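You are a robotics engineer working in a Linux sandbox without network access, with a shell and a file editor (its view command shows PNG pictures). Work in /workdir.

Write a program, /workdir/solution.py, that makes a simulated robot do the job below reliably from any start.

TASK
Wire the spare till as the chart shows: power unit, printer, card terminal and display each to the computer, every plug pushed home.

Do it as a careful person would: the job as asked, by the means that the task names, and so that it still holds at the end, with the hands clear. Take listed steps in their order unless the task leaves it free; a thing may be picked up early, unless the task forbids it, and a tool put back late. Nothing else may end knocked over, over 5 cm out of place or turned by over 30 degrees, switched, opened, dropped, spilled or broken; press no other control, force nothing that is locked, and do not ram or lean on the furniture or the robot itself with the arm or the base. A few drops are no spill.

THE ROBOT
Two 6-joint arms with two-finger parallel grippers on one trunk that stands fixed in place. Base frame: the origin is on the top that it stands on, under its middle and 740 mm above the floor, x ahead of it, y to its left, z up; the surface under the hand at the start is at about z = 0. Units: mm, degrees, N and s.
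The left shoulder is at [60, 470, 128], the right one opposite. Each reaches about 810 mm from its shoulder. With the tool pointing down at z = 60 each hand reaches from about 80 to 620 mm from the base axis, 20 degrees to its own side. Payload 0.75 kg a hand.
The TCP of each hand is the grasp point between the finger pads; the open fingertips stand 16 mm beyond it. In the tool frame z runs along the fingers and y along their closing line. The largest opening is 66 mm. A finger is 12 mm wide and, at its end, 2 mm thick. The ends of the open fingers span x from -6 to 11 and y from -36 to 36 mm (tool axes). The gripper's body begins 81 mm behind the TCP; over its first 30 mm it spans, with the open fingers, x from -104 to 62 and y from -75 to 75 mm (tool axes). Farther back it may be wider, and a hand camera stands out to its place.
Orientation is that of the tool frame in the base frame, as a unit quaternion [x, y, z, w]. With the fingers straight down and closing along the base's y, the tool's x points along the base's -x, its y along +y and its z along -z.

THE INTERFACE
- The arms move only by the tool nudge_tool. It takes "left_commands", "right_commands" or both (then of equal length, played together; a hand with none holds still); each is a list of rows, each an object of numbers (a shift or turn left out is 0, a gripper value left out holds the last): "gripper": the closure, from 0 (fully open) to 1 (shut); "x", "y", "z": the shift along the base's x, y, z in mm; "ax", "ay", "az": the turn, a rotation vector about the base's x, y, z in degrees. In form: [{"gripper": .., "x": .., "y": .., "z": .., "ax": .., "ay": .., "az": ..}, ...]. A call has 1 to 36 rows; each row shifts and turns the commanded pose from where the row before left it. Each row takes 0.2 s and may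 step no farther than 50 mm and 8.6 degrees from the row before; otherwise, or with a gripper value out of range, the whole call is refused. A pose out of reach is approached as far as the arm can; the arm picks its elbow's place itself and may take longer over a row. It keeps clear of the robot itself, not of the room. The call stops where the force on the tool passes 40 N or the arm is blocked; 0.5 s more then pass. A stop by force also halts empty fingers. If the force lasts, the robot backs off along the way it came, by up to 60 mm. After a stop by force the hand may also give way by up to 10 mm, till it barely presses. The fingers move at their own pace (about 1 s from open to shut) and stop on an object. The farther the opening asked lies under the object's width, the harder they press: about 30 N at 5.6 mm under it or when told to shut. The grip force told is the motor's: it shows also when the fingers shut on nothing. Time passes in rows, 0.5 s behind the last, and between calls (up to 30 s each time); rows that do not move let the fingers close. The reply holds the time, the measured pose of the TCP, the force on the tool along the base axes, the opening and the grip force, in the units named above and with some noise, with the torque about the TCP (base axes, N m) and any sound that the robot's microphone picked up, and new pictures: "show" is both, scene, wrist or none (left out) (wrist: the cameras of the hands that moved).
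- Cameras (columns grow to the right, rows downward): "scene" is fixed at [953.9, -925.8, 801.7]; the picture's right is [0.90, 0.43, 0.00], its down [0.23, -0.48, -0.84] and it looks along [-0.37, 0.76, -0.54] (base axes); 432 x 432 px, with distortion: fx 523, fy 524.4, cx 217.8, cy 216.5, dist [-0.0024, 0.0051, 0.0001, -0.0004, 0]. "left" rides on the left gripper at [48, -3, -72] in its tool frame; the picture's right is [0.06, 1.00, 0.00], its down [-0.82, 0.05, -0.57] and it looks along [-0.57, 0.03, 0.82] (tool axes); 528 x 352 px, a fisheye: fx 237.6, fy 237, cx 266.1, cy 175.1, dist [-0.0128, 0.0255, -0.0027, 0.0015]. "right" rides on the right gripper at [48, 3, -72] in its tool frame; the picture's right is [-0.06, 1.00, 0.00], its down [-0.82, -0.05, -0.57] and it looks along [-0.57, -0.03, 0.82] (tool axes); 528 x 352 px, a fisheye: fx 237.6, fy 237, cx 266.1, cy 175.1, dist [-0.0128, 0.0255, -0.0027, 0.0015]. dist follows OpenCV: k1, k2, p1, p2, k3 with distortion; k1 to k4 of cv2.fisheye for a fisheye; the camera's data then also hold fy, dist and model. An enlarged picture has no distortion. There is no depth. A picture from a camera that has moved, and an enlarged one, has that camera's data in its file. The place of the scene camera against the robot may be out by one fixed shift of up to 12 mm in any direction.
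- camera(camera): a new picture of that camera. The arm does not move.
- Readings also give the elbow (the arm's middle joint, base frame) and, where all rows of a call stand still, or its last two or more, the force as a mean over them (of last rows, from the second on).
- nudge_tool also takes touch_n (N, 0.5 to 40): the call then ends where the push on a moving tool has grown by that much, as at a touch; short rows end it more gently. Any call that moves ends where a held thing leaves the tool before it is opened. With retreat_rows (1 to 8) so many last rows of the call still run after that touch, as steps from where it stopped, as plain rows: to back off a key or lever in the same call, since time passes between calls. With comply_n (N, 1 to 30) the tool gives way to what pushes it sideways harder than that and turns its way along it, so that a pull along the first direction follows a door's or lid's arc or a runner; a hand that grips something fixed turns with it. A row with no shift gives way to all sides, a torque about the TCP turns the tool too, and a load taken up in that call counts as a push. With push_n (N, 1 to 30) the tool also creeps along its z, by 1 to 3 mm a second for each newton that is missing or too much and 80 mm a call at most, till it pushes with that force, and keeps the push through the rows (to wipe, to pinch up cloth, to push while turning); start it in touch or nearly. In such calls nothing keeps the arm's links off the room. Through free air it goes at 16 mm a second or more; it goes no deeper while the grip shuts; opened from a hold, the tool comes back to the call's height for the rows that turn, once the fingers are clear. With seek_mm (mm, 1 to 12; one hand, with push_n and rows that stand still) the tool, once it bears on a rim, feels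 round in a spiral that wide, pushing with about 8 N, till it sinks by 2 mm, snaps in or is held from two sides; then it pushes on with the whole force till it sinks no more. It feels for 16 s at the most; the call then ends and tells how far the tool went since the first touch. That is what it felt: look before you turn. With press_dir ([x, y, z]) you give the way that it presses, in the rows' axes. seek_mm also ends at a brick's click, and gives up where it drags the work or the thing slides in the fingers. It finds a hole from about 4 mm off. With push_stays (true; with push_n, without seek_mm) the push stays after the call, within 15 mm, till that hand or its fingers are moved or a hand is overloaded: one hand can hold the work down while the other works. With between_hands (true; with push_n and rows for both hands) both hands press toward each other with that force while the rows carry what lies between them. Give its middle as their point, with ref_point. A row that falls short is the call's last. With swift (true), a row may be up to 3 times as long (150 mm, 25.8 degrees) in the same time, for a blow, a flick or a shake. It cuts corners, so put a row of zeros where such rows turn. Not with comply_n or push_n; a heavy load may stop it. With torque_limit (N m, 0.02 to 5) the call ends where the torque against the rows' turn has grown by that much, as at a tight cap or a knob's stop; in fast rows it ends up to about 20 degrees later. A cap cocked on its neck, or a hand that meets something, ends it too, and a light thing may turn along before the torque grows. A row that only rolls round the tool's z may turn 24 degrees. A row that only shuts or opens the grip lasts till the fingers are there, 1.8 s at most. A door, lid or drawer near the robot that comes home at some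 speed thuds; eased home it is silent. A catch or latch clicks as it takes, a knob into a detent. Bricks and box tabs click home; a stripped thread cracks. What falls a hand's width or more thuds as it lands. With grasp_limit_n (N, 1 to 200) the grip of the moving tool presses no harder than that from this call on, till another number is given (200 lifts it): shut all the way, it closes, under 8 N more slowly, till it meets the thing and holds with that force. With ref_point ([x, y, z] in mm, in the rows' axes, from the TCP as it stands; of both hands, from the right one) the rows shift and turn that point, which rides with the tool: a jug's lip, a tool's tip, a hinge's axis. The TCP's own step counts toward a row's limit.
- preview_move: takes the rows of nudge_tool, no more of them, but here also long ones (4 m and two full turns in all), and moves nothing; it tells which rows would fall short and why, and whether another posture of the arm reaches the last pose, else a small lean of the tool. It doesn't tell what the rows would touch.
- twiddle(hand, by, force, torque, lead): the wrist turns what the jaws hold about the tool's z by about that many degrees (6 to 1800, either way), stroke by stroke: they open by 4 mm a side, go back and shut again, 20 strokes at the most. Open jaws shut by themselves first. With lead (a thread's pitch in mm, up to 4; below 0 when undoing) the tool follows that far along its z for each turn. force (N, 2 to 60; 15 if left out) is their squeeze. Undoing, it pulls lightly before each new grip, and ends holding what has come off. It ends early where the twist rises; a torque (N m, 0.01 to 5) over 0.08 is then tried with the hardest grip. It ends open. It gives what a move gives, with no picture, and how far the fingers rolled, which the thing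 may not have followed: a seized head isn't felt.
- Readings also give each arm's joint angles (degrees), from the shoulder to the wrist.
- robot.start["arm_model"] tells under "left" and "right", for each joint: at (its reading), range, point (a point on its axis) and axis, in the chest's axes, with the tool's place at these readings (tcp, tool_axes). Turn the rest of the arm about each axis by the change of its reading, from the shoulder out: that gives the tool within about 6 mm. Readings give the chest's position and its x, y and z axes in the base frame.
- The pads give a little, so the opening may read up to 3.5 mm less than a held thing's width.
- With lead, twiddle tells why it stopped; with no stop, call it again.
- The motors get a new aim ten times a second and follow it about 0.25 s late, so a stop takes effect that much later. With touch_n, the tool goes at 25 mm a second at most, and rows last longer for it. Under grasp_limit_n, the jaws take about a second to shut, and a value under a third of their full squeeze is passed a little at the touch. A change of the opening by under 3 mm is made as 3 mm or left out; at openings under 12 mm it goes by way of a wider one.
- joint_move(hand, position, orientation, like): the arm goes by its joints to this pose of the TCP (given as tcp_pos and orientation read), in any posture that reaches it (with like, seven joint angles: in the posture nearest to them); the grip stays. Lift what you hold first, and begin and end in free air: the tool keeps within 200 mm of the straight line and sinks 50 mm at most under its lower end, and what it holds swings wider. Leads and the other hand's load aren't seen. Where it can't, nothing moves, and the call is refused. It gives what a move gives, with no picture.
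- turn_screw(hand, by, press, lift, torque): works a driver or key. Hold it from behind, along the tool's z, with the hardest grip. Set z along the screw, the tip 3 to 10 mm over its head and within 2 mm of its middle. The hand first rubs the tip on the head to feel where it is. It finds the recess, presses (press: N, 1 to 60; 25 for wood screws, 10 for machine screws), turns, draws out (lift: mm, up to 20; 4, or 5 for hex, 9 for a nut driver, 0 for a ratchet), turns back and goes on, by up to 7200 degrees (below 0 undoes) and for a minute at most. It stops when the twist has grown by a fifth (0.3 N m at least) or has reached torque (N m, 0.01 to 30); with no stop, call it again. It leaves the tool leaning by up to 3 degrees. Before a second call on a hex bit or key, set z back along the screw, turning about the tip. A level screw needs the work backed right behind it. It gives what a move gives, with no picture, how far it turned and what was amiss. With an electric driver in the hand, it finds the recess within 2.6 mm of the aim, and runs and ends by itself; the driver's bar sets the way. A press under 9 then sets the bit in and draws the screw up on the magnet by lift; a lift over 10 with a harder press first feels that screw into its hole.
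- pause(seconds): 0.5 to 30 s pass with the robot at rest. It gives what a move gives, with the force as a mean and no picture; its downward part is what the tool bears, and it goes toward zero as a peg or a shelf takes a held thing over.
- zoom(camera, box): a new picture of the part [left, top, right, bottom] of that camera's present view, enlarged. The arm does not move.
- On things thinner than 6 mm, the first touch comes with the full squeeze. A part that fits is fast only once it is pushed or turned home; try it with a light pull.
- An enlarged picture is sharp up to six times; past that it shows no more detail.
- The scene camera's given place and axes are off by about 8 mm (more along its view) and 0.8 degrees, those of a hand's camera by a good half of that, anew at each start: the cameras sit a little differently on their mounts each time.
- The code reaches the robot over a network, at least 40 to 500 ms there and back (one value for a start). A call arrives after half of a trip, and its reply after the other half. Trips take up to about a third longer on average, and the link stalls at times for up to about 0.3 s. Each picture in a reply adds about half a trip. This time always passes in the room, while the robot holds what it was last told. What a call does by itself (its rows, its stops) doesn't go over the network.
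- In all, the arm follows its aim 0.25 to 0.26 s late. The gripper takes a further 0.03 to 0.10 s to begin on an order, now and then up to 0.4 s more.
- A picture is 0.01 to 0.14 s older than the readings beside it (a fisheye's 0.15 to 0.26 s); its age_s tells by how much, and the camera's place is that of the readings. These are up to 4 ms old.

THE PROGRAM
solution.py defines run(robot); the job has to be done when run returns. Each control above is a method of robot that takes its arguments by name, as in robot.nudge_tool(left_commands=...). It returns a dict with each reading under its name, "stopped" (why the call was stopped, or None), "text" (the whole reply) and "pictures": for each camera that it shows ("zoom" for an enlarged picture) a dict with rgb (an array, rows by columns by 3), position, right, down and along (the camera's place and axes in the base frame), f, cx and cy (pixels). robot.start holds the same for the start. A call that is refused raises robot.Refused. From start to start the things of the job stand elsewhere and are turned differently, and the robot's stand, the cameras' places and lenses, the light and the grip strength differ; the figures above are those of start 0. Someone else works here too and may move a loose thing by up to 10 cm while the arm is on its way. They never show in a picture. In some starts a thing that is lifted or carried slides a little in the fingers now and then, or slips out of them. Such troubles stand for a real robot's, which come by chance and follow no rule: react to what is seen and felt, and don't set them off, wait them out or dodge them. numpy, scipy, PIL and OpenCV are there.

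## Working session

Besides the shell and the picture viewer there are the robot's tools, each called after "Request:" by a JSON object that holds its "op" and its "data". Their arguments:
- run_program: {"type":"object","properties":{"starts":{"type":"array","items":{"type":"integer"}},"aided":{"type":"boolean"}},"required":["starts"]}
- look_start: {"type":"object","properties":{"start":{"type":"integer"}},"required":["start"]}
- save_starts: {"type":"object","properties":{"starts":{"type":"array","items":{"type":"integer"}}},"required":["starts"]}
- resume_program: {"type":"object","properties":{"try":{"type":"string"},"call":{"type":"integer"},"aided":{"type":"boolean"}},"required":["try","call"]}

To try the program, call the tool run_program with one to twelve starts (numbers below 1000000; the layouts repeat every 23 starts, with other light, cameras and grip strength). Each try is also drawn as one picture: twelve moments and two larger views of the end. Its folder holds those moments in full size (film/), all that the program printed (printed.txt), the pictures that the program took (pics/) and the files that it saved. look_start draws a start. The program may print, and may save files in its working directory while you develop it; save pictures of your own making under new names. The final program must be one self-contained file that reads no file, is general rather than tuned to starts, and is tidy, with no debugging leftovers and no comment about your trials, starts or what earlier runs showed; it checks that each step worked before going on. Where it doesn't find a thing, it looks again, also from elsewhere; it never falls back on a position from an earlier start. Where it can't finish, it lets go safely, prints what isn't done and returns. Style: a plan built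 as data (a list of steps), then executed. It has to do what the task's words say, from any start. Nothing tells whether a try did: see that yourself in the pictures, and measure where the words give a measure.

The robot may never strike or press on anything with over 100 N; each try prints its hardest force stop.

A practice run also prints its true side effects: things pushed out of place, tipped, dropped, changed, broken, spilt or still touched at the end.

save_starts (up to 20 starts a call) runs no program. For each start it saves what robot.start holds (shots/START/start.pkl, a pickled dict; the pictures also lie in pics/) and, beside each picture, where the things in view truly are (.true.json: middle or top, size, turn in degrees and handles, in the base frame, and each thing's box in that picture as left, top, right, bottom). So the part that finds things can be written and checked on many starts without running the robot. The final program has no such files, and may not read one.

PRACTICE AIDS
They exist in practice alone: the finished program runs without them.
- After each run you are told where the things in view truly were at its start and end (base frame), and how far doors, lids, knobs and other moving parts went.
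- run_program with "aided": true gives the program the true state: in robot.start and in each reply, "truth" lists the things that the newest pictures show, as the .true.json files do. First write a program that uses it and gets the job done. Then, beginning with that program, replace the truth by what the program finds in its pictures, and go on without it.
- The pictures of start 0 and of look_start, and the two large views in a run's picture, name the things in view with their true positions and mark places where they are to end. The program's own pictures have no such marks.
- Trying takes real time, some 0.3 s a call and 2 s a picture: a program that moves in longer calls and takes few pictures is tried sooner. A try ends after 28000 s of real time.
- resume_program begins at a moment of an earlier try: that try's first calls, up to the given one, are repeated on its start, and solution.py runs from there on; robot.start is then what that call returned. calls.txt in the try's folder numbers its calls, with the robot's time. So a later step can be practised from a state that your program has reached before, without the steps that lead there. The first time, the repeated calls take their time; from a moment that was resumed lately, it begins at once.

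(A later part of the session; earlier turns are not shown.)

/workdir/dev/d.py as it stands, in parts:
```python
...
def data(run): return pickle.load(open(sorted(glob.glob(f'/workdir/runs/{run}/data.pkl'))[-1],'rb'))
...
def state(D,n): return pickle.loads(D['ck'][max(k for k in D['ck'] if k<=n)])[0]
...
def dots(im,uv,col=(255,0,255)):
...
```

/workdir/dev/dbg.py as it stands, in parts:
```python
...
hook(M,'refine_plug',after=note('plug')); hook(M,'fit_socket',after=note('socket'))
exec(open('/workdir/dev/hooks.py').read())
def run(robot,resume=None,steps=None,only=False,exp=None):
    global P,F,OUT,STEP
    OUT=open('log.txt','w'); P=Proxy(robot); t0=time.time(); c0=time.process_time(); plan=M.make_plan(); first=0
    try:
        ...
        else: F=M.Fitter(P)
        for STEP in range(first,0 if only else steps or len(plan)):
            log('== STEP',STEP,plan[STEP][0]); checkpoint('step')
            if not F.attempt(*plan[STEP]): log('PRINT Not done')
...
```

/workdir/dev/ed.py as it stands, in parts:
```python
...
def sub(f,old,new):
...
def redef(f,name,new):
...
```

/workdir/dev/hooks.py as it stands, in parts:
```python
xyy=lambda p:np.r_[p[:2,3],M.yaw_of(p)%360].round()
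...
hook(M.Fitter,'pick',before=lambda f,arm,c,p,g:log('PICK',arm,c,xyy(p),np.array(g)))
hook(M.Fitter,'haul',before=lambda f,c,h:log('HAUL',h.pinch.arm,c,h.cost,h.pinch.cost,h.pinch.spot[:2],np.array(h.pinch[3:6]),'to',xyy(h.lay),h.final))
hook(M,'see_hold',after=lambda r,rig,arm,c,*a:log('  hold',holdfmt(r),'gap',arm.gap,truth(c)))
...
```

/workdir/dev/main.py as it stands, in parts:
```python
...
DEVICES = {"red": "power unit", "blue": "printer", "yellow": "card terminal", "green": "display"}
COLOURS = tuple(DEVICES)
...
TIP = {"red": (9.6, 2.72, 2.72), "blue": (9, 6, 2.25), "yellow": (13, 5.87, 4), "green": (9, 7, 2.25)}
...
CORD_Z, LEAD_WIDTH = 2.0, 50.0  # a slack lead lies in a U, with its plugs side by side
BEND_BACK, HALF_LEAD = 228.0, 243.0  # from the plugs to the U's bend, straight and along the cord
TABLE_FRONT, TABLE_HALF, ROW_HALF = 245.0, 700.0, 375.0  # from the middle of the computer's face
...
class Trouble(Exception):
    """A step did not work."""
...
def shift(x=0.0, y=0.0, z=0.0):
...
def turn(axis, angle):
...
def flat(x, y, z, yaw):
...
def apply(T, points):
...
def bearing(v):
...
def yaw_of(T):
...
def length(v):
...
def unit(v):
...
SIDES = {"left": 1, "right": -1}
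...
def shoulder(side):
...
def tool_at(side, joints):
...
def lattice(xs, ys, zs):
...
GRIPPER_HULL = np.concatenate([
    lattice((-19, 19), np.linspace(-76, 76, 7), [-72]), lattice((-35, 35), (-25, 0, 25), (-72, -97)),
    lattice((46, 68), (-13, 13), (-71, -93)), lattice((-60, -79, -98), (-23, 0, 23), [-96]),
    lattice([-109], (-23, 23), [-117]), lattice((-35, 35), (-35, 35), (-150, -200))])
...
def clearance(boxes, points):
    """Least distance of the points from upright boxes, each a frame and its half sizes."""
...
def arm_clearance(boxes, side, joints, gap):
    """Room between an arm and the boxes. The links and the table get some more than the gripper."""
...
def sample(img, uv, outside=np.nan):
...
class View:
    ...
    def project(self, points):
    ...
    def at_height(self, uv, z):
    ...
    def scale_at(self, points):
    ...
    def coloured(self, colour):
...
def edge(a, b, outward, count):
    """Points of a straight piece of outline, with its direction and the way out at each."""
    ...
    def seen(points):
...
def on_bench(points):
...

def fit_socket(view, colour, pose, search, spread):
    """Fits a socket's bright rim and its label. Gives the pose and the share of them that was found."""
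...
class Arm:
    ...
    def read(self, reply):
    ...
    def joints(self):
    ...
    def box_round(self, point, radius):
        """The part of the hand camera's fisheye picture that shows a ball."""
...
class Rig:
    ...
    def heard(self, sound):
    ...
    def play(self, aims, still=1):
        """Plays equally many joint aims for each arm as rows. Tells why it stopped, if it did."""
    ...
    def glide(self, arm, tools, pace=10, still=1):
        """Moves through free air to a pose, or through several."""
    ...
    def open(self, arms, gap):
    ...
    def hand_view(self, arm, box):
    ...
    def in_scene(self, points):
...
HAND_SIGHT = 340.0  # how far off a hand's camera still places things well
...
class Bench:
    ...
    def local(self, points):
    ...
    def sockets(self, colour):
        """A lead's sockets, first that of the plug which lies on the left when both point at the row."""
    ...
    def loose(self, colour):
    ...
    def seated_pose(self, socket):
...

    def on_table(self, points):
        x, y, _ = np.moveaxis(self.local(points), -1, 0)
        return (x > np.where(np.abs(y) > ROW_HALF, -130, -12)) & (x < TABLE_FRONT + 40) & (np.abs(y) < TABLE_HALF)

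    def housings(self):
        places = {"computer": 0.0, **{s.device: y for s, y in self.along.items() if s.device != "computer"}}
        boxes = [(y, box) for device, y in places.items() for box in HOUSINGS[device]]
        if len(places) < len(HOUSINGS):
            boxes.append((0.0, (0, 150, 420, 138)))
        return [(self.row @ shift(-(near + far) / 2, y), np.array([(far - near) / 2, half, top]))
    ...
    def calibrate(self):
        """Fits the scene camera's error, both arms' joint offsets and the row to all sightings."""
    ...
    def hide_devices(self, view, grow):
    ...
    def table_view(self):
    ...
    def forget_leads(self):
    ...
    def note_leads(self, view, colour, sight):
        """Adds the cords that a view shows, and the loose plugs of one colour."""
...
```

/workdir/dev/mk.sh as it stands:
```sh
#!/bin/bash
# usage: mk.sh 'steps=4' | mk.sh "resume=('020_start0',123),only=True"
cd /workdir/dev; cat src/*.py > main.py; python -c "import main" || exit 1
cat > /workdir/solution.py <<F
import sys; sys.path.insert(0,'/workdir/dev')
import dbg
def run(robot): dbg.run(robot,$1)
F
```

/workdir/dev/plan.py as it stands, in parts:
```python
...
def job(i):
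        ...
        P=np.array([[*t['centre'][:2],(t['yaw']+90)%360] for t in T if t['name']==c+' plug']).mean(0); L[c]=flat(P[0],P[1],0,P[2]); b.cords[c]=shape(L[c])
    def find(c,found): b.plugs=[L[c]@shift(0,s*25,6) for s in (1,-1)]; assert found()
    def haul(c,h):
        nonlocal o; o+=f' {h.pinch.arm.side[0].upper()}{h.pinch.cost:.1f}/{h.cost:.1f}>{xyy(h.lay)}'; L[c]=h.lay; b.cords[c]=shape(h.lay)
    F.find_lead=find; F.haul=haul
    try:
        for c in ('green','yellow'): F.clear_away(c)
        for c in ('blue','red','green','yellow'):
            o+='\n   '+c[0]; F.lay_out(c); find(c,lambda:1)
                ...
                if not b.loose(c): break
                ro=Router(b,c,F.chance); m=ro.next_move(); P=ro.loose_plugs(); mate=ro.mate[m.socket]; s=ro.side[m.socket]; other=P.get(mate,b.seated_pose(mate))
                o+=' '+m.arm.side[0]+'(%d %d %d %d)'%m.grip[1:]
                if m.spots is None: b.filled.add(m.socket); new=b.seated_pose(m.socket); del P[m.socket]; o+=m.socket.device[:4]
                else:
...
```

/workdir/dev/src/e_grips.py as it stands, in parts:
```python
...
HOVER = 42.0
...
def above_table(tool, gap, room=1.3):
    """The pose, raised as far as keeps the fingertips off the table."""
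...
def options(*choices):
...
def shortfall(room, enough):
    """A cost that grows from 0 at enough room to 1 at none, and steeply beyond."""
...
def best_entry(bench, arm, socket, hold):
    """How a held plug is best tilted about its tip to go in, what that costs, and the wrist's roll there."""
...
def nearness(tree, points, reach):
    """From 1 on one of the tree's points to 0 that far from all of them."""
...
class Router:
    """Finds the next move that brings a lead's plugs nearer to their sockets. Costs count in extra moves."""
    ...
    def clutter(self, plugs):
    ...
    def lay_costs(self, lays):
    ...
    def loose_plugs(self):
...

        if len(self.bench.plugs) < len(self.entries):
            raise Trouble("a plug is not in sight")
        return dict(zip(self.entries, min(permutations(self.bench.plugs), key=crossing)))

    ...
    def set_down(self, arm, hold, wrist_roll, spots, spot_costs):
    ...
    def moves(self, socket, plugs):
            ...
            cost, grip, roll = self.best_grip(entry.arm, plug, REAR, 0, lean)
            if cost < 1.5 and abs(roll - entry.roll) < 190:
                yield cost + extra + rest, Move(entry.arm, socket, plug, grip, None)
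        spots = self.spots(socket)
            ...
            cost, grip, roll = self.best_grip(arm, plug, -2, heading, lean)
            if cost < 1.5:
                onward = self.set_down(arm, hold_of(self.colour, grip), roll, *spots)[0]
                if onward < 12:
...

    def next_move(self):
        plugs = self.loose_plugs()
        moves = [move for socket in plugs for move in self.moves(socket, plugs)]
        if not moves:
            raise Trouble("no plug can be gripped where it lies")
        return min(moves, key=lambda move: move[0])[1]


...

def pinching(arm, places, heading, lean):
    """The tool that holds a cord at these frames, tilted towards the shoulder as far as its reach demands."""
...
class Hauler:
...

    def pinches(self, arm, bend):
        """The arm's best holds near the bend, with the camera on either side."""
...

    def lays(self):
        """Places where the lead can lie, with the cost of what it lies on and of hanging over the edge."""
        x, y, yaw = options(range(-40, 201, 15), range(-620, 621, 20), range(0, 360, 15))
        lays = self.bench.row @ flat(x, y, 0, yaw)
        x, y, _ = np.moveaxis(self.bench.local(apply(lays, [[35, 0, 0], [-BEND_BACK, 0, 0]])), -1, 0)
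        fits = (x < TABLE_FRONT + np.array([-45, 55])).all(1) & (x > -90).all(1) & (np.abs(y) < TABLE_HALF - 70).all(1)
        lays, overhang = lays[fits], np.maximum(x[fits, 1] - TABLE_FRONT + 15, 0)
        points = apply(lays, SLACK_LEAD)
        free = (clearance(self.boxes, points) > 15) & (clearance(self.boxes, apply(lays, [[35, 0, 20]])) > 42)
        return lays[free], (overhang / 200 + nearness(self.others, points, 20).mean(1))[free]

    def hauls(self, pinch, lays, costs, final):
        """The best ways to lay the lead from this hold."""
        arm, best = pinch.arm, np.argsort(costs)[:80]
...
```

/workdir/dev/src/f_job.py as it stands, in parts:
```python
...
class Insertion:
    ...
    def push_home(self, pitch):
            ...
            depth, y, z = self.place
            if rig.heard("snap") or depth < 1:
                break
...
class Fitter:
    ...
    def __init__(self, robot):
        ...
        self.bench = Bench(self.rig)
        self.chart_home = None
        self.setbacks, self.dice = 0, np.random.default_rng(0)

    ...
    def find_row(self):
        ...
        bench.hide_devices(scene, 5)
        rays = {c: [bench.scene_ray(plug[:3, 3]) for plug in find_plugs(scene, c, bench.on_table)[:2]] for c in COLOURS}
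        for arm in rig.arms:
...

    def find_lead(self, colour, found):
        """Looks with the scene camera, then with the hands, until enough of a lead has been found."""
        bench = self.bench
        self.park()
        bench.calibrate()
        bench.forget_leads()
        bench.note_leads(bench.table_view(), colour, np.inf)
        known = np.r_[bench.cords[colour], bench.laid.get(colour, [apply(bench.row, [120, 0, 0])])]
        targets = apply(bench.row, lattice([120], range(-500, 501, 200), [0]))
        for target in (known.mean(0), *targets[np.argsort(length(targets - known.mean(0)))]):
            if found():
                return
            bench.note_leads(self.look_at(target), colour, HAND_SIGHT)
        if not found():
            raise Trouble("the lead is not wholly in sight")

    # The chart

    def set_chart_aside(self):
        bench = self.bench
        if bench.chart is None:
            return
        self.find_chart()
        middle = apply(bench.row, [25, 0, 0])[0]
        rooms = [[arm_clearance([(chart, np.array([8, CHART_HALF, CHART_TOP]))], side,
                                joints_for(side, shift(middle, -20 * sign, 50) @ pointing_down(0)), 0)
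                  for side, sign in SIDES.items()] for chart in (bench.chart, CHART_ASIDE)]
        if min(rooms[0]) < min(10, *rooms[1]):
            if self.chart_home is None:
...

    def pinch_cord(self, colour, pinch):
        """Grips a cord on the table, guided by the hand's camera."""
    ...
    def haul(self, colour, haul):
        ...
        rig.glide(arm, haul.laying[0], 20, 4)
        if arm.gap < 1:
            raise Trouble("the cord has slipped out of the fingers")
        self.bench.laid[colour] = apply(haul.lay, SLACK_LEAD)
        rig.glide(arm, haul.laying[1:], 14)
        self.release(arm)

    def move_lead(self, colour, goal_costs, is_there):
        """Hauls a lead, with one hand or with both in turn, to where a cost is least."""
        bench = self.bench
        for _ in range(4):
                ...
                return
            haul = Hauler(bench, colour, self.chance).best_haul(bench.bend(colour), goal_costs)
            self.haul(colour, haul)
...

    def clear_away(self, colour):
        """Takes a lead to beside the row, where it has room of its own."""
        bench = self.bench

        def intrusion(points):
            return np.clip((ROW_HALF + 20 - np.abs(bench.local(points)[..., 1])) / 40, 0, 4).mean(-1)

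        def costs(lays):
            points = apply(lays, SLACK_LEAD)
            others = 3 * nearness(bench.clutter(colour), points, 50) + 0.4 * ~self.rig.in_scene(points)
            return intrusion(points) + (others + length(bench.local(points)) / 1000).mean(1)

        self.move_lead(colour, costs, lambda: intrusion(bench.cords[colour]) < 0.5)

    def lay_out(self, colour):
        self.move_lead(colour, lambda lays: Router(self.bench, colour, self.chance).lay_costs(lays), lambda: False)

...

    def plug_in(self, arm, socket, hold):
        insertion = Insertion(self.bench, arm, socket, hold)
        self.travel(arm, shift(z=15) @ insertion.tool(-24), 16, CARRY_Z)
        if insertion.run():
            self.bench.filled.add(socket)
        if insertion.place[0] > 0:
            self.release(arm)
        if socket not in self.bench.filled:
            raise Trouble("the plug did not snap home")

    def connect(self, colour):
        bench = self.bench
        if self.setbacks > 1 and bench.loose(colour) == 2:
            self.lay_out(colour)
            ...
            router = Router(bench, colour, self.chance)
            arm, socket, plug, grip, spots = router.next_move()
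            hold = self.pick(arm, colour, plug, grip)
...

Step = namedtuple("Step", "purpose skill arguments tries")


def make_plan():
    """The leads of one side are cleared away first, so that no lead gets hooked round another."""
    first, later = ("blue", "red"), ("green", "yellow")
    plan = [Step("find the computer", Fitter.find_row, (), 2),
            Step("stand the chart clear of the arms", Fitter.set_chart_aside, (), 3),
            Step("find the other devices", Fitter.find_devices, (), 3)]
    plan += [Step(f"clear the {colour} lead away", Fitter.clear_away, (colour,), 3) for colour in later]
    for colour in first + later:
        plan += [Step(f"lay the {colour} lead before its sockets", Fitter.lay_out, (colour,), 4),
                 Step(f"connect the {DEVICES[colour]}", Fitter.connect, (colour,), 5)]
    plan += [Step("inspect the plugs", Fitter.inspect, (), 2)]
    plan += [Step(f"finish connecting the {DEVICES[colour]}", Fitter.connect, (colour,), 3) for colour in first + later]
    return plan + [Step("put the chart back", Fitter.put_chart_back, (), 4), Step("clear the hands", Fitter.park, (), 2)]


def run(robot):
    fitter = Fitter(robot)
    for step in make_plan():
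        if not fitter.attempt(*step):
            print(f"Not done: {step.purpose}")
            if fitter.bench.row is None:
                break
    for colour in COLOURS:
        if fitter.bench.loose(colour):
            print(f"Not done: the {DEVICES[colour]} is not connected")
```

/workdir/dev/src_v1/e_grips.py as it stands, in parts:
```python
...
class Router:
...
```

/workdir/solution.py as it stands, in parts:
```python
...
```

View /workdir/v/a.png

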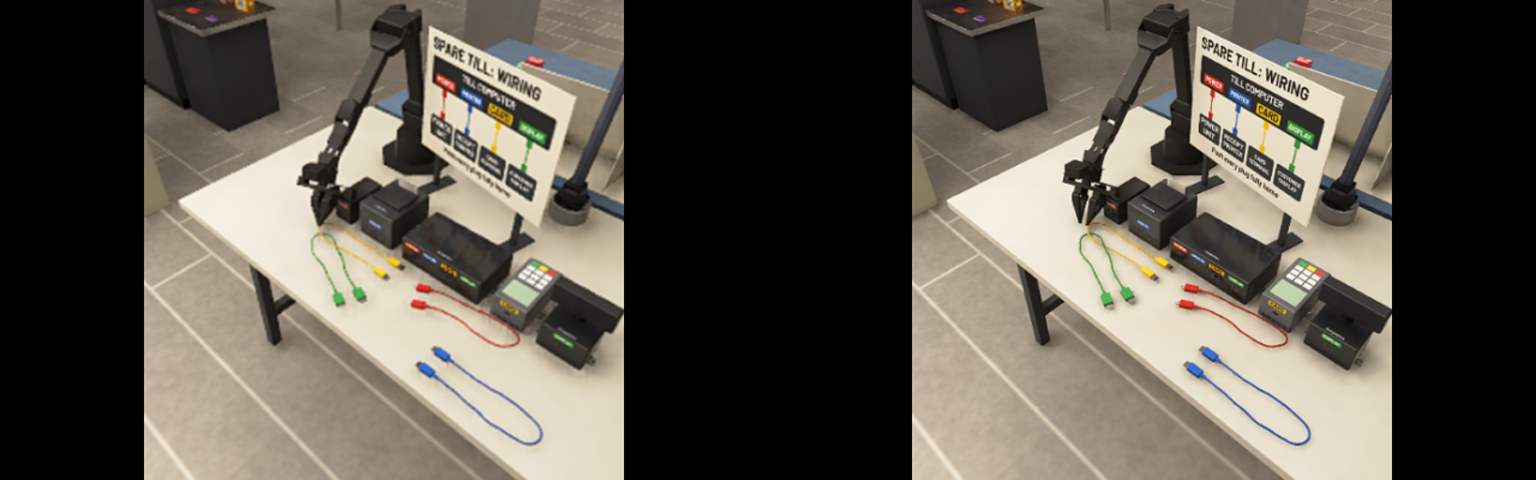

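```bash
cd /workdir/dev && python - <<'E'
from d import *
D=data('029_start3'); n=max(D['views']); T=D['views'][n]['tool']; print(n,T[:3].round(2))
b=state(data('028_start3'),1e9).bench
row=flat(428.9,-103.4,0,.2)
off=np.array([-0.7,0.1,-0.,1.7,-0.5,0.3])
for L in D['lag'][-3:]:
    q=L['right'][1]; print(q,L['right'][2]-q)
    T=tool_at('right',q+off); P=apply(T,GRIPPER_HULL); print(P[np.argsort(P[:,2])[:2]].round().tolist())
    ch=[(flat(186,-188,0,-13.9),np.array([8,215,420]))]
    print(arm_clearance(ch,'right',q+off,18), [clearance([(row@shift(-55,-310),np.array([55,30,70]))],P)])
E
```

```text
67 [[  -0.76   -0.34    0.55  478.33]
 [  -0.28    0.94    0.2  -441.49]
 [  -0.59   -0.     -0.81   57.9 ]]
[ -1.16   8.33 127.53  56.39  15.31 -71.71] [ 0.83  1.02  0.29 -1.44 -0.27 -0.75]
[[398.0, -482.0, 57.0], [391.0, -457.0, 57.0]]
2.0905536269202054 [np.float64(8.640074362836023)]
[ -1.2   10.92 127.96  68.21  13.71 -85.  ] [ 1.2   2.2   0.93 -2.19 -0.32 -0.9 ]
[[401.0, -483.0, 41.0], [393.0, -459.0, 42.0]]
3.0026403571398532 [np.float64(-3.694008653018546)]Traceback (most recent call last):
  File "<stdin>", line 7, in <module>
IndexError: list index out of range
```

```bash
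cd /workdir/dev && cp -r src src_v2 && python - <<'E'
from ed import *
# ---- bench
redef('d_bench','on_table','''    def on_table(self, points):
        x, y, _ = np.moveaxis(self.local(points), -1, 0)
        return (x > np.where(np.abs(y) > ROW_HALF, -320, -12)) & (x < TABLE_FRONT + 30) & (np.abs(y) < TABLE_HALF)

    def in_sight(self, points):
        """Whether the scene camera sees these points."""
        lines = points[..., None, :] + np.arange(1, 8)[:, None] / 40 * (self.rig.scene_pose[:3, 3] - points[..., None, :])
        return self.rig.in_scene(points) & (clearance(self.housings(), lines) > 12)
''')
redef('d_bench','bend','''    def trace(self, colour):
        """A tree of a loose lead's points, the run of cord from each to the nearer plug, and which that is."""
        cord = self.cords[colour]
        if len(cord) < 50:
            return None
        thickest = cord[cKDTree(cord).query_ball_point(cord, 9, return_length=True).argmax()]
        ends = [plug[:3, 3] for plug in self.plugs] or [thickest]
        tree = cKDTree(np.r_[ends, 4 * np.unique((cord / 4).round(), axis=0)] * [1, 1, 0])
        run, _, end = dijkstra(tree.sparse_distance_matrix(tree, 26).tocsr(), indices=range(len(ends)),
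                               min_only=True, return_predecessors=True)
        return tree, run, end

    def bend(self, colour):
        """The frame at the middle of a loose lead, with its x towards the plugs, if that has been seen."""
        cord, trace = self.cords[colour], self.trace(colour)
        if trace is None:
            return None
        off = np.abs(trace[1] - HALF_LEAD)
        middle = trace[0].data[off.argmin()]
        inward, onward = (cord[length(cord - middle) < reach].mean(0) - middle for reach in (22, 90))
        cut_off = length(inward[:2]) > 8
        return None if off.min() > 70 or cut_off else flat(*middle, bearing(onward))

    def overhangs(self, colour):
        trace = self.trace(colour)
        return trace is not None and self.local(trace[0].data[trace[1] < HALF_LEAD])[:, 0].max() > TABLE_FRONT + 20

    def crossings(self, lower, upper):
        """Where one cord runs over another, which shows as a gap in the lower one."""
        below, above = cKDTree(self.cords[lower]), cKDTree(self.cords[upper])
        near = below.data[above.query(below.data)[0] < 6]
        middles = near[cKDTree(near).query_pairs(18, output_type="ndarray")].mean(1)
        return middles[(above.query(middles)[0] < 1.1) & (below.query(middles)[0] > 2.5)]

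    def snag(self, colour):
        """How badly a lead would catch on others if lifted: a little under them, a lot if wound round them."""
        trace, snag = self.trace(colour), 0
        for other in set(COLOURS) - {colour} if trace else ():
            tree, run, end = trace
            under, over = (tree.query(self.crossings(*pair))[1] for pair in ((colour, other), (other, colour)))
            wound = any(run[o] < run[u] - 8 and (end[o] == end[u] or run[u] > HALF_LEAD - 25)
                        for u, o in product(set(under), set(over)))
            snag += (len(under) > 2) + 10 * wound
        return snag
''')
# ---- hauler
s=open('src/e_grips.py').read()
a=s.index('    def pinches(self, arm, bend):'); b=s.index('    def lays(self):')
s=s[:a]+'''    def pieces(self, points):
        """About each of these points: the cord's middle, its bearing, and a cost if it is not a single line."""
        cord = self.bench.cords[self.colour]
        pieces = [cord[length(cord - point) < 12] for point in points]
        _, sizes, axes = np.linalg.svd([np.cov(piece.T, bias=True) + np.eye(3) / 9 for piece in pieces])
        return np.array([piece.mean(0) for piece in pieces]), bearing(axes[:, 0]), 3 * (sizes[:, 1] / sizes[:, 0]) ** 2

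    def pinches(self, arm, bend):
        """The arm's best holds near the bend, with the camera on either side."""
        cord = self.bench.cords[self.colour]
        near = cord[length(cord - bend[:3, 3]) < 22]
        spots, bearings, extra = self.pieces(near[np.argsort(near @ bend[:3, Y])][::len(near) // 8 + 1])
        offs = (bearings - yaw_of(bend)) % 180 - 90
        lifts = flat(*spots.T[:2], 0, yaw_of(bend))[:, None] @ LIFTING @ turn(Z, offs)[:, None]
        out = np.maximum(75 - self.bench.local(lifts[..., :3, 3])[..., 0], 0) * [0, 0, 0.5, 1, 1]
        lifts[..., :3, 3] += out[..., None] * self.bench.row[:3, X]
        cost, tools, heading, lean = self.pinch_costs(arm, lifts)
        cost = np.where(cost < 1.5, cost, np.inf)
        cost += (extra + length(spots - bend[:3, 3]) / 80 + self.chance(len(spots)))[:, None]
        for way in (-90, 90):
            i, j = np.unravel_index(np.where(heading == way, cost, np.inf).argmin(), cost.shape)
            if np.isfinite(cost[i, j]):
                yield Pinch(cost[i, j], arm, spots[i], offs[i], heading[j], lean[j], tools[i, j])

    def tugs(self, wanted):
        """Each arm's best way to draw the cord, held near a point, to open table on its own side."""
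        bench, cord = self.bench, self.bench.cords[self.colour]
        cord = cord[bench.local(cord)[:, 0] < TABLE_FRONT - 8]
        if len(cord) < 50:
            return
        spots, bearings, extra = self.pieces(cord[::len(cord) // 70 + 1])
        x, y, _ = bench.local(spots).T
        for arm in bench.rig.arms:
            way = np.stack([115 - x, np.clip(0.6 * bench.local(shoulder(arm.side))[1] - y, -70, 70), 0 * x], 1)
            steps = (way @ bench.row[:3, :3].T)[:, None] * [[0], [0], [1], [1]] + lattice([0], [0], (0, HOVER, 60, 8))
            places = shift(*np.moveaxis(steps, -1, 0)) @ flat(*spots.T[:2], 0, bearings + 90)[:, None]
            cost, tools, heading, lean = self.pinch_costs(arm, places)
            cost = np.where(cost < 1.5, cost, np.inf)
            cost += (extra + length(spots - wanted) / 150 + self.chance(len(spots)))[:, None]
            i, j = np.unravel_index(cost.argmin(), cost.shape)
            pinch = Pinch(cost[i, j], arm, spots[i], 0, heading[j], lean[j], tools[i, j, :2])
            yield Haul(pinch.cost, pinch, None, tools[i, j, 2:], False)

'''+s[b:]
open('src/e_grips.py','w').write(s)
redef('e_grips','lays','''    def lays(self):
        """Places where the lead can lie, with the cost of what it lies on and of hanging over the edge."""
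        x, y, yaw = options(range(-220, 201, 15), range(-620, 621, 20), range(0, 360, 15))
        lays = self.bench.row @ flat(x, y, 0, yaw)[(x > 0) | (np.abs(y) > ROW_HALF)]
        x, y, _ = np.moveaxis(self.bench.local(apply(lays, [[35, 0, 0], [-BEND_BACK, 0, 0]])), -1, 0)
        fits = (x < TABLE_FRONT + np.array([-45, 55])).all(1) & (x > -280).all(1) & (np.abs(y) < TABLE_HALF - 70).all(1)
        lays, overhang = lays[fits], np.maximum(x[fits, 1] - TABLE_FRONT + 15, 0)
        points = apply(lays, SLACK_LEAD)
        free = (clearance(self.boxes, points) > 15) & (clearance(self.boxes, apply(lays, [[35, 0, 20]])) > 42)
        for side in SIDES:
            free &= length((points - shoulder(side))[..., :2]).min(1) > 140
        return lays[free], (overhang / 200 + nearness(self.others, points, 20).mean(1))[free]
''')
sub('e_grips','''    def hauls(self, pinch, lays, costs, final):''','''    def layings(self, pinch, lays, costs, final):''')
redef('e_grips','best_haul','''    def hauls(self, bend, goal_costs):
        """Ways straight to where the goal costs least, or to where the other hand can take the lead on."""
        lays, costs = self.lays()
        goals, bends = costs + goal_costs(lays) + self.chance(len(lays)), lays @ shift(-BEND_BACK)
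        effort = {arm: sum((np.maximum(stretch(arm.side, T) - 600, 0) / 150) ** 4 + shortfall(stretch(arm.side, T) - 120, 100)
                           for T in (lays @ LAYING[0], bends)) for arm in self.bench.rig.arms}
        for arm, other in permutations(effort):
            pinches = list(self.pinches(arm, bend))
            shared = (effort[arm] < 1) & (stretch(other.side, bends) < 730) & bool(pinches)
            relayed = np.where(shared, costs + 0.6 + (goals + effort[other]).min(), np.inf)
            relayed[shared] += 1.5 * self.pinch_costs(other, bends[shared, None])[0].min(1)
            relayed += np.maximum(stretch(other.side, bends) - 600, 0) / 300 + nearness(self.others, bends[:, :3, 3], 40)
            for pinch in pinches:
                yield from self.layings(pinch, lays, np.minimum(goals, relayed) + effort[arm], goals < relayed)
''')
# entry grips keep the plug square in the fingers
sub('e_grips','''            if cost < 1.5 and abs(roll - entry.roll) < 190:
                yield cost + extra + rest,''','''            if cost < 1.2 and abs(roll - entry.roll) < 190:
                yield cost + extra + rest + 0.6 * (grip.roll / 10) ** 2,''')
sub('e_grips','''            if cost < 1.5:
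                onward''','''            if cost < 1:
                onward''')
redef('e_grips','next_move','''    def next_move(self):
        plugs = self.loose_plugs()
        moves = [move for socket in plugs for move in self.moves(socket, plugs)]
        return min(moves, key=lambda move: move[0])[1] if moves else None
''')
sub('e_grips','''        if len(self.bench.plugs) < len(self.entries):
            raise Trouble("a plug is not in sight")
''','')
# ---- job
sub('f_job','''            if rig.heard("snap") or depth < 1:''','''            if rig.heard("snap") or not 1 < depth < TIP[self.colour][0] + 7 or abs(z - level) > 8:''')
redef('f_job','find_lead','''    def find_lead(self, colour, found):
        """Looks with the scene camera, then with the hands. Tells whether enough of a lead has been found."""
        bench = self.bench
        self.park()
        bench.calibrate()
        bench.forget_leads()
        bench.note_leads(bench.table_view(), colour, np.inf)
        known = np.r_[bench.cords[colour], bench.laid.get(colour, [apply(bench.row, [120, 0, 0])])]
        middle = known.mean(0)
        first = known[length(known - middle).argmax()]
        targets = [first, known[length(known - first).argmax()], middle]
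        sweep = apply(bench.row, lattice([120], range(-500, 501, 200), [0]))
        for count, target in enumerate([*targets, *sweep[np.argsort(length(sweep - middle))]]):
            if found() or count >= len(targets) and len(bench.cords[colour]) > 500:
                break
            bench.note_leads(self.look_at(target), colour, HAND_SIGHT)
        return found()

    def find_snags(self):
        """Sees which leads lie under others, or are wound round them."""
        self.park()
        view = self.bench.table_view()
        for colour in COLOURS:
            self.bench.forget_leads()
            self.bench.note_leads(view, colour, np.inf)
            self.snags[colour] = self.bench.snag(colour)
        DBG("snags", self.snags)
''')
sub('f_job','''        self.chart_home = None
''','''        self.chart_home, self.snags = None, dict.fromkeys(COLOURS, 0)
''')
redef('f_job','pinch_cord','''    def see_cord(self, colour, pinch):
        """Finds the piece to be pinched with the hand's camera. Gives how far off it is, and how high it lies."""
        bench, arm = self.bench, pinch.arm
        view = self.rig.hand_view(arm, arm.box_round(pinch.spot, 65))
        bench.hide_devices(view, 12)
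        off_cord = cv2.distanceTransform(1 - view.coloured(colour), cv2.DIST_L2, 5) / view.scale_at(pinch.spot)
        likeness = np.where(view.hidden, 0.3, np.maximum(1 - off_cord / 6, 0) ** 2).astype(np.float32)
        piece = bench.cords[colour][length(bench.cords[colour] - pinch.spot) < 45][::2]
        slant = self.rig.scene_pose[:3, 3] - pinch.spot
        guesses = lattice(range(-16, 17, 2), range(-16, 17, 2), range(0, 31, 3))
        shifts = guesses * [1, 1, 0] + guesses[:, 2:] * slant / slant[2]
        match = sample(likeness, view.project(piece + shifts[:, None]), 0.3).mean(1)
        best = (match - (length(guesses[:, :2]) / 40) ** 2 - guesses[:, 2] / 300).argmax()
        DBG("cord", shifts[best], match[best])
        if match[best] < 0.45:
            raise Trouble("the cord is not where it was seen")
        return shifts[best]

    def pinch_cord(self, colour, pinch):
        rig, arm = self.rig, pinch.arm
        rig.open([arm], PINCH_GAP)
        self.travel(arm, pinch.lift[1], floor=CARRY_Z)
        rig.play({arm: [arm.aim]}, 0)
        x, y, height = self.see_cord(colour, pinch)
        for z in (max(height - 5, -3), max(height - 12, -6), height + 4):
            tool = shift(x, y, z) @ above_table(pinch.lift[0], 4, 0)
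            rig.glide(arm, shift(z=15) @ tool)
            rig.glide(arm, tool, 4)
            if length((arm.pose - tool)[:3, 3]) > 12:
                raise Trouble("something keeps the fingers off the cord")
            rig.open([arm], 0)
            DBG("pinched", arm.gap, (arm.pose - tool)[:3, 3], arm.force)
            if 0.6 < arm.gap < 5:
                return
            rig.open([arm], PINCH_GAP)
        raise Trouble("the fingers did not get the cord alone")
''')
sub('f_job','''        if arm.gap < 1:
            raise Trouble("the cord has slipped out of the fingers")
        self.bench.laid[colour] = apply(haul.lay, SLACK_LEAD)
''','''        if haul.lay is not None:
            self.bench.laid[colour] = apply(haul.lay, SLACK_LEAD)
''')
sub('f_job','''        rig.glide(arm, haul.laying[1:], 14)
        self.release(arm)
''','''        rig.glide(arm, haul.laying[1:], 14)
        slipped = arm.gap < 0.4
        self.release(arm)
        if slipped:
            raise Trouble("the cord has slipped out of the fingers")
''')
redef('f_job','move_lead','''    def tug(self, colour, anchor):
        """Draws the part of a lead that is farthest from a point onto open table."""
        cord = np.r_[self.bench.cords[colour], [anchor]]
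        tug = cheapest(Hauler(self.bench, colour, self.chance).tugs(cord[length(cord - anchor).argmax()]))
        if tug is None:
            raise Trouble("the lead is out of sight or out of reach")
        self.haul(colour, tug)

    def move_lead(self, colour, goal_costs):
        """Hauls a lead, with one hand or with both in turn, to where a cost is least."""
        bench = self.bench
        for _ in range(5):
            self.find_lead(colour, lambda: bench.bend(colour) is not None or bench.overhangs(colour))
            bend, haul = bench.bend(colour), None
            if bend is not None and not bench.overhangs(colour):
                haul = cheapest(Hauler(bench, colour, self.chance).hauls(bend, goal_costs))
            if haul is None:
                self.tug(colour, [*bench.plugs, bench.row][0][:3, 3])
                continue
            self.haul(colour, haul)
            if haul.final:
                return
        raise Trouble("the lead does not get there")
''')
redef('f_job','clear_away','''    def clear_away(self, colour):
        """Takes a lead beyond the end of the row where its device stands, to a place of its own."""
        bench = self.bench
        side = np.sign(sum(map(bench.along.get, bench.sockets(colour))))

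        def costs(lays):
            points = apply(lays, SLACK_LEAD[::3])
            x, y, _ = np.moveaxis(bench.local(points), -1, 0)
            cost = (np.maximum(ROW_HALF + 20 - side * y, 0) / 40 + np.hypot(x - 100, y) / 1000).mean(1)
            points = points[cost < 3]
            cost[cost < 3] += (3 * nearness(bench.clutter(colour), points, 50) + 0.8 * ~bench.in_sight(points)).mean(1)
            return cost

        self.move_lead(colour, costs)
''')
sub('f_job','''.lay_costs(lays), lambda: False)''','''.lay_costs(lays))''')
redef('f_job','plug_in','''    def plug_in(self, arm, socket, hold):
        """Tells whether the plug went home. If it did not, it is still held."""
        insertion = Insertion(self.bench, arm, socket, hold)
        self.travel(arm, shift(z=15) @ insertion.tool(-24), 16, CARRY_Z)
        if insertion.run():
            self.bench.filled.add(socket)
        elif insertion.place[0] < 0:
            return False
        self.release(arm)
        if socket not in self.bench.filled:
            raise Trouble("the plug sticks in its socket without having snapped home")
        return True
''')
redef('f_job','connect','''    def rearrange(self, colour):
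        seated = [self.bench.seated_pose(socket) for socket in self.bench.filled if socket.colour == colour]
        if seated:
            self.tug(colour, seated[0][:3, 3])
        else:
            self.lay_out(colour)

    def connect(self, colour):
        bench = self.bench
        if self.setbacks > 1 and bench.loose(colour) == 2:
            self.lay_out(colour)
        for _ in range(5):
            if not bench.loose(colour):
                return
            found = self.find_lead(colour, lambda: len(bench.plugs) == bench.loose(colour))
            router = Router(bench, colour, self.chance)
            move = router.next_move() if found else None
            if move is None:
                self.rearrange(colour)
                continue
            arm, socket, plug, grip, spots = move
            hold = self.pick(arm, colour, plug, grip)
            if spots or best_entry(bench, arm, socket, hold)[0] > 4 or not self.plug_in(arm, socket, hold):
                self.put_down(arm, router.set_down(arm, hold, arm.joints[5], *spots or router.spots(socket))[1])
        if bench.loose(colour):
            raise Trouble("a plug does not come to lie so that it can be plugged in")
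''')
sub('e_grips','''def pinching(arm''','''def cheapest(hauls):
    return min((haul for haul in hauls if haul.cost < 12), key=lambda haul: haul.cost, default=None)


def pinching(arm''')
s=open('src/f_job.py').read(); s=s[:s.index('Step = namedtuple')]+'''Step = namedtuple("Step", "purpose skill arguments tries")

SURVEY = [Step("find the computer", Fitter.find_row, (), 2),
          Step("stand the chart clear of the arms", Fitter.set_chart_aside, (), 3),
          Step("find the other devices", Fitter.find_devices, (), 3),
          Step("see how the leads lie", Fitter.find_snags, (), 2)]


def wiring_plan(snags):
    """The leads of one side are cleared away first. Of two that cross, the freer is lifted first."""
    pairs = ["blue", "red"], ["green", "yellow"]
    first, cleared = (sorted(pair, key=snags.get) for pair in pairs)
    plan = [Step(f"clear the {colour} lead away", Fitter.clear_away, (colour,), 4) for colour in cleared]
    for colour in first + pairs[1]:
        plan += [Step(f"lay the {colour} lead before its sockets", Fitter.lay_out, (colour,), 4),
                 Step(f"connect the {DEVICES[colour]}", Fitter.connect, (colour,), 5)]
    plan += [Step("inspect the plugs", Fitter.inspect, (), 2)]
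    plan += [Step(f"finish connecting the {DEVICES[colour]}", Fitter.connect, (colour,), 3) for colour in COLOURS]
    return plan + [Step("put the chart back", Fitter.put_chart_back, (), 4), Step("clear the hands", Fitter.park, (), 2)]


def execute(fitter, plan):
    """Does the steps in turn. Tells whether the job can go on, which needs the computer to have been found."""
    for step in plan:
        if not fitter.attempt(*step):
            print(f"Not done: {step.purpose}")
        if fitter.bench.row is None:
            return False
    return True


def run(robot):
    fitter = Fitter(robot)
    if execute(fitter, SURVEY):
        execute(fitter, wiring_plan(fitter.snags))
    for colour in COLOURS:
        if fitter.bench.loose(colour):
            print(f"Not done: the {DEVICES[colour]} is not connected")
'''
open('src/f_job.py','w').write(s)
s=open('dbg.py').read()
s=s.replace("plan=M.make_plan(); first=0","first=0").replace("0 if only else steps or len(plan)):\n","0 if only else steps or 21):\n            plan=M.SURVEY+M.wiring_plan(F.snags)\n")
open('dbg.py','w').write(s)
s=open('hooks.py').read(); s=s.replace("'to',xyy(h.lay)","'to','TUG' if h.lay is None else xyy(h.lay)"); open('hooks.py','w').write(s)
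E
./mk.sh && python - <<'E'
from d import *
for run in ('026_start1','022_start2','025_start3','025_start6','026_start8','026_start13','026_start17','026_start18','026_start20','025_start0','022_start16','022_start7','026_start9','025_start19'):
    D=data(run); N=[n for n,d in D['views'].items() if d['name']=='scene' and cv2.imdecode(d['hidden'],0).mean()<.8 and n<95]; v=view(D['views'][N[-1]])
    try: b=state(D,N[-1]).bench
    except Exception as e: print(run,e); continue
    o=run; b.laid={}
    for c in COLOURS:
        b.forget_leads(); b.note_leads(v,c,np.inf); B=b.bend(c); o+=f' | {c[0]} p{len(b.plugs)} s{b.snag(c)} {"OVER" if b.overhangs(c) else ""} '+('None' if B is None else '%d,%d/%d'%(*B[:2,3],yaw_of(B)))
    print(o,{a[0]+'<'+c[0]:len(b.crossings(a,c)) for a,c in permutations(COLOURS,2) if len(b.crossings(a,c))})
E
```

```text
026_start1 | r p2 s0  432,312/-75 | b p2 s0 OVER 676,208/-113 | y p2 s1  592,-416/118 | g p2 s0  None {'y<g': 8}
022_start2 | r p2 s1  588,232/-113 | b p2 s11  512,304/-49 | y p2 s0  440,-324/78 | g p2 s0  560,-416/83 {'r<b': 22, 'b<r': 13}
025_start3 | r p2 s0  440,116/-67 | b p2 s0  600,256/-90 | y p2 s1  476,-448/88 | g p2 s11  504,-424/62 {'y<g': 11, 'g<y': 14}
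025_start6 | r p2 s0  None | b p2 s0  592,80/-168 | y p2 s1  480,-364/98 | g p2 s0  392,-456/67 {'y<g': 7}
026_start8 | r p2 s1  636,288/-121 | b p2 s0  672,288/-102 | y p2 s1  None | g p2 s0  496,-280/74 {'r<b': 56, 'y<g': 30}
026_start13 | r p2 s0  None | b p2 s0 OVER None | y p2 s1  544,-376/108 | g p2 s0  588,-472/103 {'y<g': 7}
026_start17 | r p2 s0  444,248/-77 | b p2 s0 OVER None | y p2 s0  532,-408/95 | g p2 s1  472,-336/50 {'g<y': 36}
026_start18 | r p2 s1  500,172/-90 | b p2 s0  472,232/-60 | y p2 s0  None | g p2 s0  620,-376/87 {'r<b': 24}
026_start20 | r p2 s1  None | b p2 s0  536,128/-95 | y p2 s0  None | g p2 s0  664,-404/104 {'r<b': 22}
025_start0 | r p2 s0  None | b p2 s0  524,344/-70 | y p2 s0  540,-336/97 | g p2 s0  604,-212/105 {}
022_start16 | r p2 s1  492,248/-120 | b p2 s0  560,392/-98 | y p2 s0  444,-324/87 | g p2 s0  548,-284/88 {'r<b': 3}
022_start7 | r p2 s0  544,264/-103 | b p2 s0 OVER 676,332/-108 | y p2 s0  476,-400/79 | g p2 s0  556,-292/71 {}
026_start9 | r p2 s0  None | b p2 s0  28,-328/87 | y p2 s0  None | g p2 s0  -24,344/-84 {}
025_start19 | r p2 s0  None | b p2 s0  632,80/-96 | y p2 s0  464,-472/76 | g p2 s0  None {}
```

```bash
cd /workdir/dev && python - <<'E'
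from d import *
ims=[];i2=[]
for run,x,y in (('026_start1',570,-370),('026_start13',555,-320),('026_start17',510,-300),('026_start20',500,50)):
    D=data(run); N=[n for n,d in D['views'].items() if d['name']=='scene' and cv2.imdecode(d['hidden'],0).mean()<.8 and n<95]; v=view(D['views'][N[-1]]); b=state(D,N[-1]).bench
    b.forget_leads(); b.note_leads(v,'red',np.inf)
    yy,xx=np.meshgrid(np.arange(-90,90,.5),np.arange(-70,70,.5)); uv=v.project(np.stack([xx+x,yy+y,0*xx+2],-1))
    m=sum(v.coloured(c)[...,None]*np.array(k,np.float32) for c,k in zip(COLOURS,([255,0,0],[0,0,255],[255,100,0],[0,155,0])))
    im=np.ascontiguousarray(sample(m,uv,0).clip(0,255).astype(np.uint8))
    for a,c in permutations(COLOURS,2): dots(im,(b.crossings(a,c)[:,1::-1]-[y-90,x-70])*2,(255,255,255))
    ims.append(im)
grid(ims,4,'../v/a.png',1)
E
```

```text
(no output)
```

View /workdir/v/a.png

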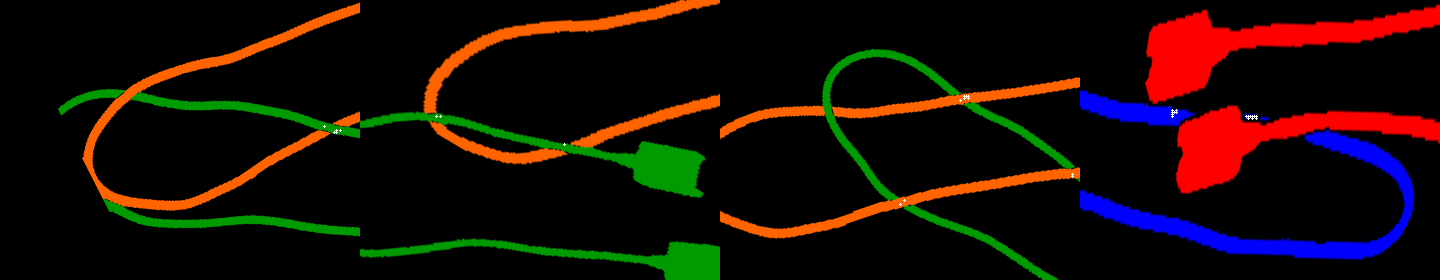

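```bash
cd /workdir/dev && python - <<'E'
from ed import *
redef('d_bench','crossings','')
sub('b_vision','''def fit_socket(view''','''def find_crossings(view, lower, upper):
    """Where a cord of one colour runs over one of another, which shows as a gap in the lower."""
    contours = cv2.findContours(view.coloured(lower), cv2.RETR_EXTERNAL, cv2.CHAIN_APPROX_NONE)[0]
    pieces = [contour[:, 0] for contour in contours if cv2.contourArea(contour) > 60]
    cover, places = view.coloured(upper), []
    for a, b in combinations([piece for piece in pieces if on_bench(view.at_height(piece[0], CORD_Z))], 2):
        distances, nearest = cKDTree(a).query(b)
        gap = np.linspace(a[nearest[distances.argmin()]], b[distances.argmin()], 12)
        ends = view.at_height(gap[[0, -1]], CORD_Z)
        if length(ends[1] - ends[0]) < 75 and sample(cover, gap[3:-3], 0).mean() > 0.4:
            places.append(ends.mean(0))
    return np.reshape(places, (-1, 3))


def fit_socket(view''')
redef('d_bench','snag','''    def snag(self, view, colour):
        """How badly a lead would catch on others if lifted: a little under them, a lot if wound round them."""
        trace, snag = self.trace(colour), 0
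        for other in set(COLOURS) - {colour} if trace else ():
            tree, run, end = trace
            under, over = (tree.query(find_crossings(view, *pair))[1] for pair in ((colour, other), (other, colour)))
            wound = any(run[o] < run[u] - 8 and (end[o] == end[u] or run[u] > HALF_LEAD - 25) for u in under for o in over)
            snag += np.sum(run[under] > 35) + 10 * wound
        return snag
''')
redef('d_bench','bend','''    def bend(self, colour):
        """The frame at the middle of a loose lead, with its x towards the plugs, if that has been seen."""
        cord, trace = self.cords[colour], self.trace(colour)
        if trace is None:
            return None
        off = np.abs(trace[1] - HALF_LEAD)
        middle = trace[0].data[off.argmin()]
        distances = length(cord - middle)
        ways = unit(cord - middle)[(distances > 14) & (distances < 28)]
        cut_off = off.min() > 15 and length(ways.sum(0)) >= 0.9 * len(ways)
        return None if off.min() > 70 or cut_off else flat(*middle, bearing(cord[distances < 90].mean(0) - middle))
''')
sub('f_job','bench.snag(colour)','bench.snag(view, colour)')
E
./mk.sh; cat > t1.py <<'E'
from d import *
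for run in ('026_start1','022_start2','025_start3','025_start6','026_start8','026_start13','026_start17','026_start18','026_start20','025_start0','022_start16','022_start7','026_start9','025_start19'):
    D=data(run); N=[n for n,d in D['views'].items() if d['name']=='scene' and cv2.imdecode(d['hidden'],0).mean()<.8 and n<95]; v=view(D['views'][N[-1]])
    b=state(D,N[-1]).bench
    o=run[9:]; b.laid={}
    for c in COLOURS:
        b.forget_leads(); b.note_leads(v,c,np.inf); B=b.bend(c); o+=f' | {c[0]} s{b.snag(v,c)} {"OVER" if b.overhangs(c) else ""} '+('None' if B is None else '%d,%d'%(*B[:2,3],))
    print(o,{a[0]+'<'+c[0]:n for a,c in permutations(COLOURS,2) if (n:=len(find_crossings(v,a,c)))})
E
time python t1.py
```

```text
1 | r s0  432,312 | b s0 OVER 676,208 | y s1  592,-416 | g s11  None {'y<g': 1, 'g<y': 1}
2 | r s1  588,232 | b s11  512,304 | y s0  440,-324 | g s0  560,-416 {'r<b': 1, 'b<r': 1}
3 | r s0  440,116 | b s0  600,256 | y s1  476,-448 | g s11  504,-424 {'y<g': 1, 'g<y': 1}
6 | r s0  472,320 | b s0  592,80 | y s1  480,-364 | g s0  392,-456 {'y<g': 1}
8 | r s2  636,288 | b s0  672,288 | y s2  584,-416 | g s0  496,-280 {'r<b': 2, 'y<g': 2}
13 | r s0  432,168 | b s0 OVER 680,264 | y s2  544,-376 | g s0  588,-472 {'y<g': 2}
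17 | r s0  444,248 | b s0 OVER None | y s11  532,-408 | g s3  472,-336 {'y<g': 1, 'g<y': 3}
18 | r s2  500,172 | b s0  472,232 | y s0  448,-400 | g s0  620,-376 {'r<b': 2}
20 | r s0  448,240 | b s0  536,128 | y s0  440,-448 | g s0  664,-404 {}
0 | r s0  468,384 | b s0  524,344 | y s0  540,-336 | g s0  604,-212 {}
16 | r s0  492,248 | b s0  560,392 | y s0  444,-324 | g s0  548,-284 {}
7 | r s0  544,264 | b s0 OVER 676,332 | y s0  476,-400 | g s0  556,-292 {}
9 | r s0  116,-336 | b s0  28,-328 | y s0  160,328 | g s0  -24,344 {}
19 | r s0  500,104 | b s0  632,80 | y s0  464,-472 | g s0  None {}
real	1m9.920s
user	1m6.763s
sys	0m6.736s
```

```bash
cd /workdir/dev && python - <<'E'
from ed import *
sub('b_vision','cover, places = view.coloured(upper), []','cover, places = cv2.dilate(view.coloured(upper), np.ones((5, 5))), []')
s=open('plan.py').read()
s=s.replace("assert found()","return found()")
s=s.replace("nonlocal o; o+=","nonlocal o\n        if h.lay is None: o+=' TUG'; h=h._replace(lay=shift(*(h.laying[-1]-h.pinch.lift[0])[:2,3])@L[c])\n        o+=")
s=s.replace("for c in ('blue','red','green','yellow'):","for c in (('red','blue') if i in (2,20,19,0) else ('blue','red'))+('green','yellow'):")
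s=s.replace("m=ro.next_move();","m=ro.next_move()\n                if m is None: raise Trouble('no move')\n               ")
open('plan.py','w').write(s)
E
./mk.sh; OMP_NUM_THREADS=1 python plan.py 9 19 0 21 17 6
```

```text
9: L0.1/1.7>65,190/104 L0.2/1.8>65,190/104 L0.2/1.8>65,190/104 L0.2/1.8>65,190/104 L0.2/1.8>65,190/104 TROUBLE the lead does not get there
19: R0.1/2.0>505,-210/255 L0.1/0.6>415,330/165 R0.2/2.3>505,-250/255 L0.6/1.2>580,390/345
   r L0.1/1.5>490,210/90 R0.1/0.8>505,-410/135 r(0 0 0 0)powe r(0 0 0 0)comp
   b L0.2/2.0>475,190/90 R0.1/0.9>505,-310/150 r(0 -6 0 0)prin r(0 0 0 0)comp
   g L0.1/3.1>505,70/225 l(0 0 0 0)disp l(0 12 10 -9)487,-6/180 r(0 12 -5 0)487,-86/192 r(0 0 0 0)comp
   y L0.0/3.6>490,10/240 r(180 -25 0 9)503,-134/119 l(0 6 5 -9)card r(0 0 0 0)comp
0: R0.0/1.3>490,-200/270 L0.1/0.6>430,480/165 R0.0/1.5>490,-200/270 L0.1/0.7>430,580/165
   r L0.1/1.6>490,220/90 R0.2/0.8>505,-260/135 r(0 0 0 0)powe r(0 0 0 0)comp
   b L0.0/1.7>490,220/90 R0.2/1.1>505,-180/135 r(0 6 0 0)comp r(0 -6 0 0)prin
   g L0.1/0.7>505,200/225 l(0 0 0 0)disp l(0 0 0 0)comp
   y L0.1/0.8>505,160/240 l(0 8 0 0)comp l(0 0 0 0)card
21: R0.1/1.5>550,-190/285 L0.1/0.6>475,430/14 R0.1/1.6>550,-210/285 L0.2/0.8>430,550/165
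   b TUG L0.3/0.3>490,53/250 L0.2/1.9>490,210/90 R0.1/0.8>505,-170/135 r(0 -10 0 0)prin r(0 0 0 0)comp
   r L0.1/1.6>490,210/90 R0.2/0.9>520,-310/135 r(0 0 0 0)powe r(0 0 0 0)comp
   g L0.1/0.7>505,190/225 l(0 0 0 0)disp l(0 6 0 0)comp
   y L0.1/3.2>505,110/240 l(0 12 5 -9)487,-50/180 r(0 8 0 9)comp l(0 0 0 0)card
17: R0.3/2.0>490,-250/255 L0.3/0.8>430,430/165 R0.1/1.8>490,-250/255 L0.3/0.9>430,530/165
   b TUG L1.2/1.2>493,117/241 L0.1/1.8>550,190/75 R0.1/0.8>505,-190/135 r(0 -10 0 0)prin r(0 0 0 0)comp
   r L0.1/1.7>490,230/90 R0.2/0.9>520,-310/119 r(0 0 0 0)powe r(0 0 0 0)comp
   g L0.1/0.7>505,170/225 l(0 0 0 0)disp l(0 6 0 0)comp
   y L0.1/3.2>505,110/240 l(0 12 5 -9)487,-50/180 r(0 8 0 9)comp l(0 0 0 0)card
6: R0.1/1.3>545,-190/285 L0.1/0.5>365,390/180 R0.1/1.4>485,-190/270 L0.1/0.6>530,490/0
   b TUG L1.2/1.2>490,79/298 L0.3/1.4>545,170/75 R0.1/0.6>455,-150/119 r(0 0 0 0)comp r(0 -6 0 0)prin
   r L0.1/1.3>425,210/90 R0.1/0.7>470,-310/119 r(0 0 0 0)powe r(0 0 0 0)comp
   g L0.1/0.6>455,110/240 l(0 0 0 0)comp l(0 0 0 0)disp
   y L0.1/2.7>455,110/225 l(0 12 0 0)437,-34/156 r(0 0 0 0)comp l(0 0 0 0)card
334.3868978023529
```

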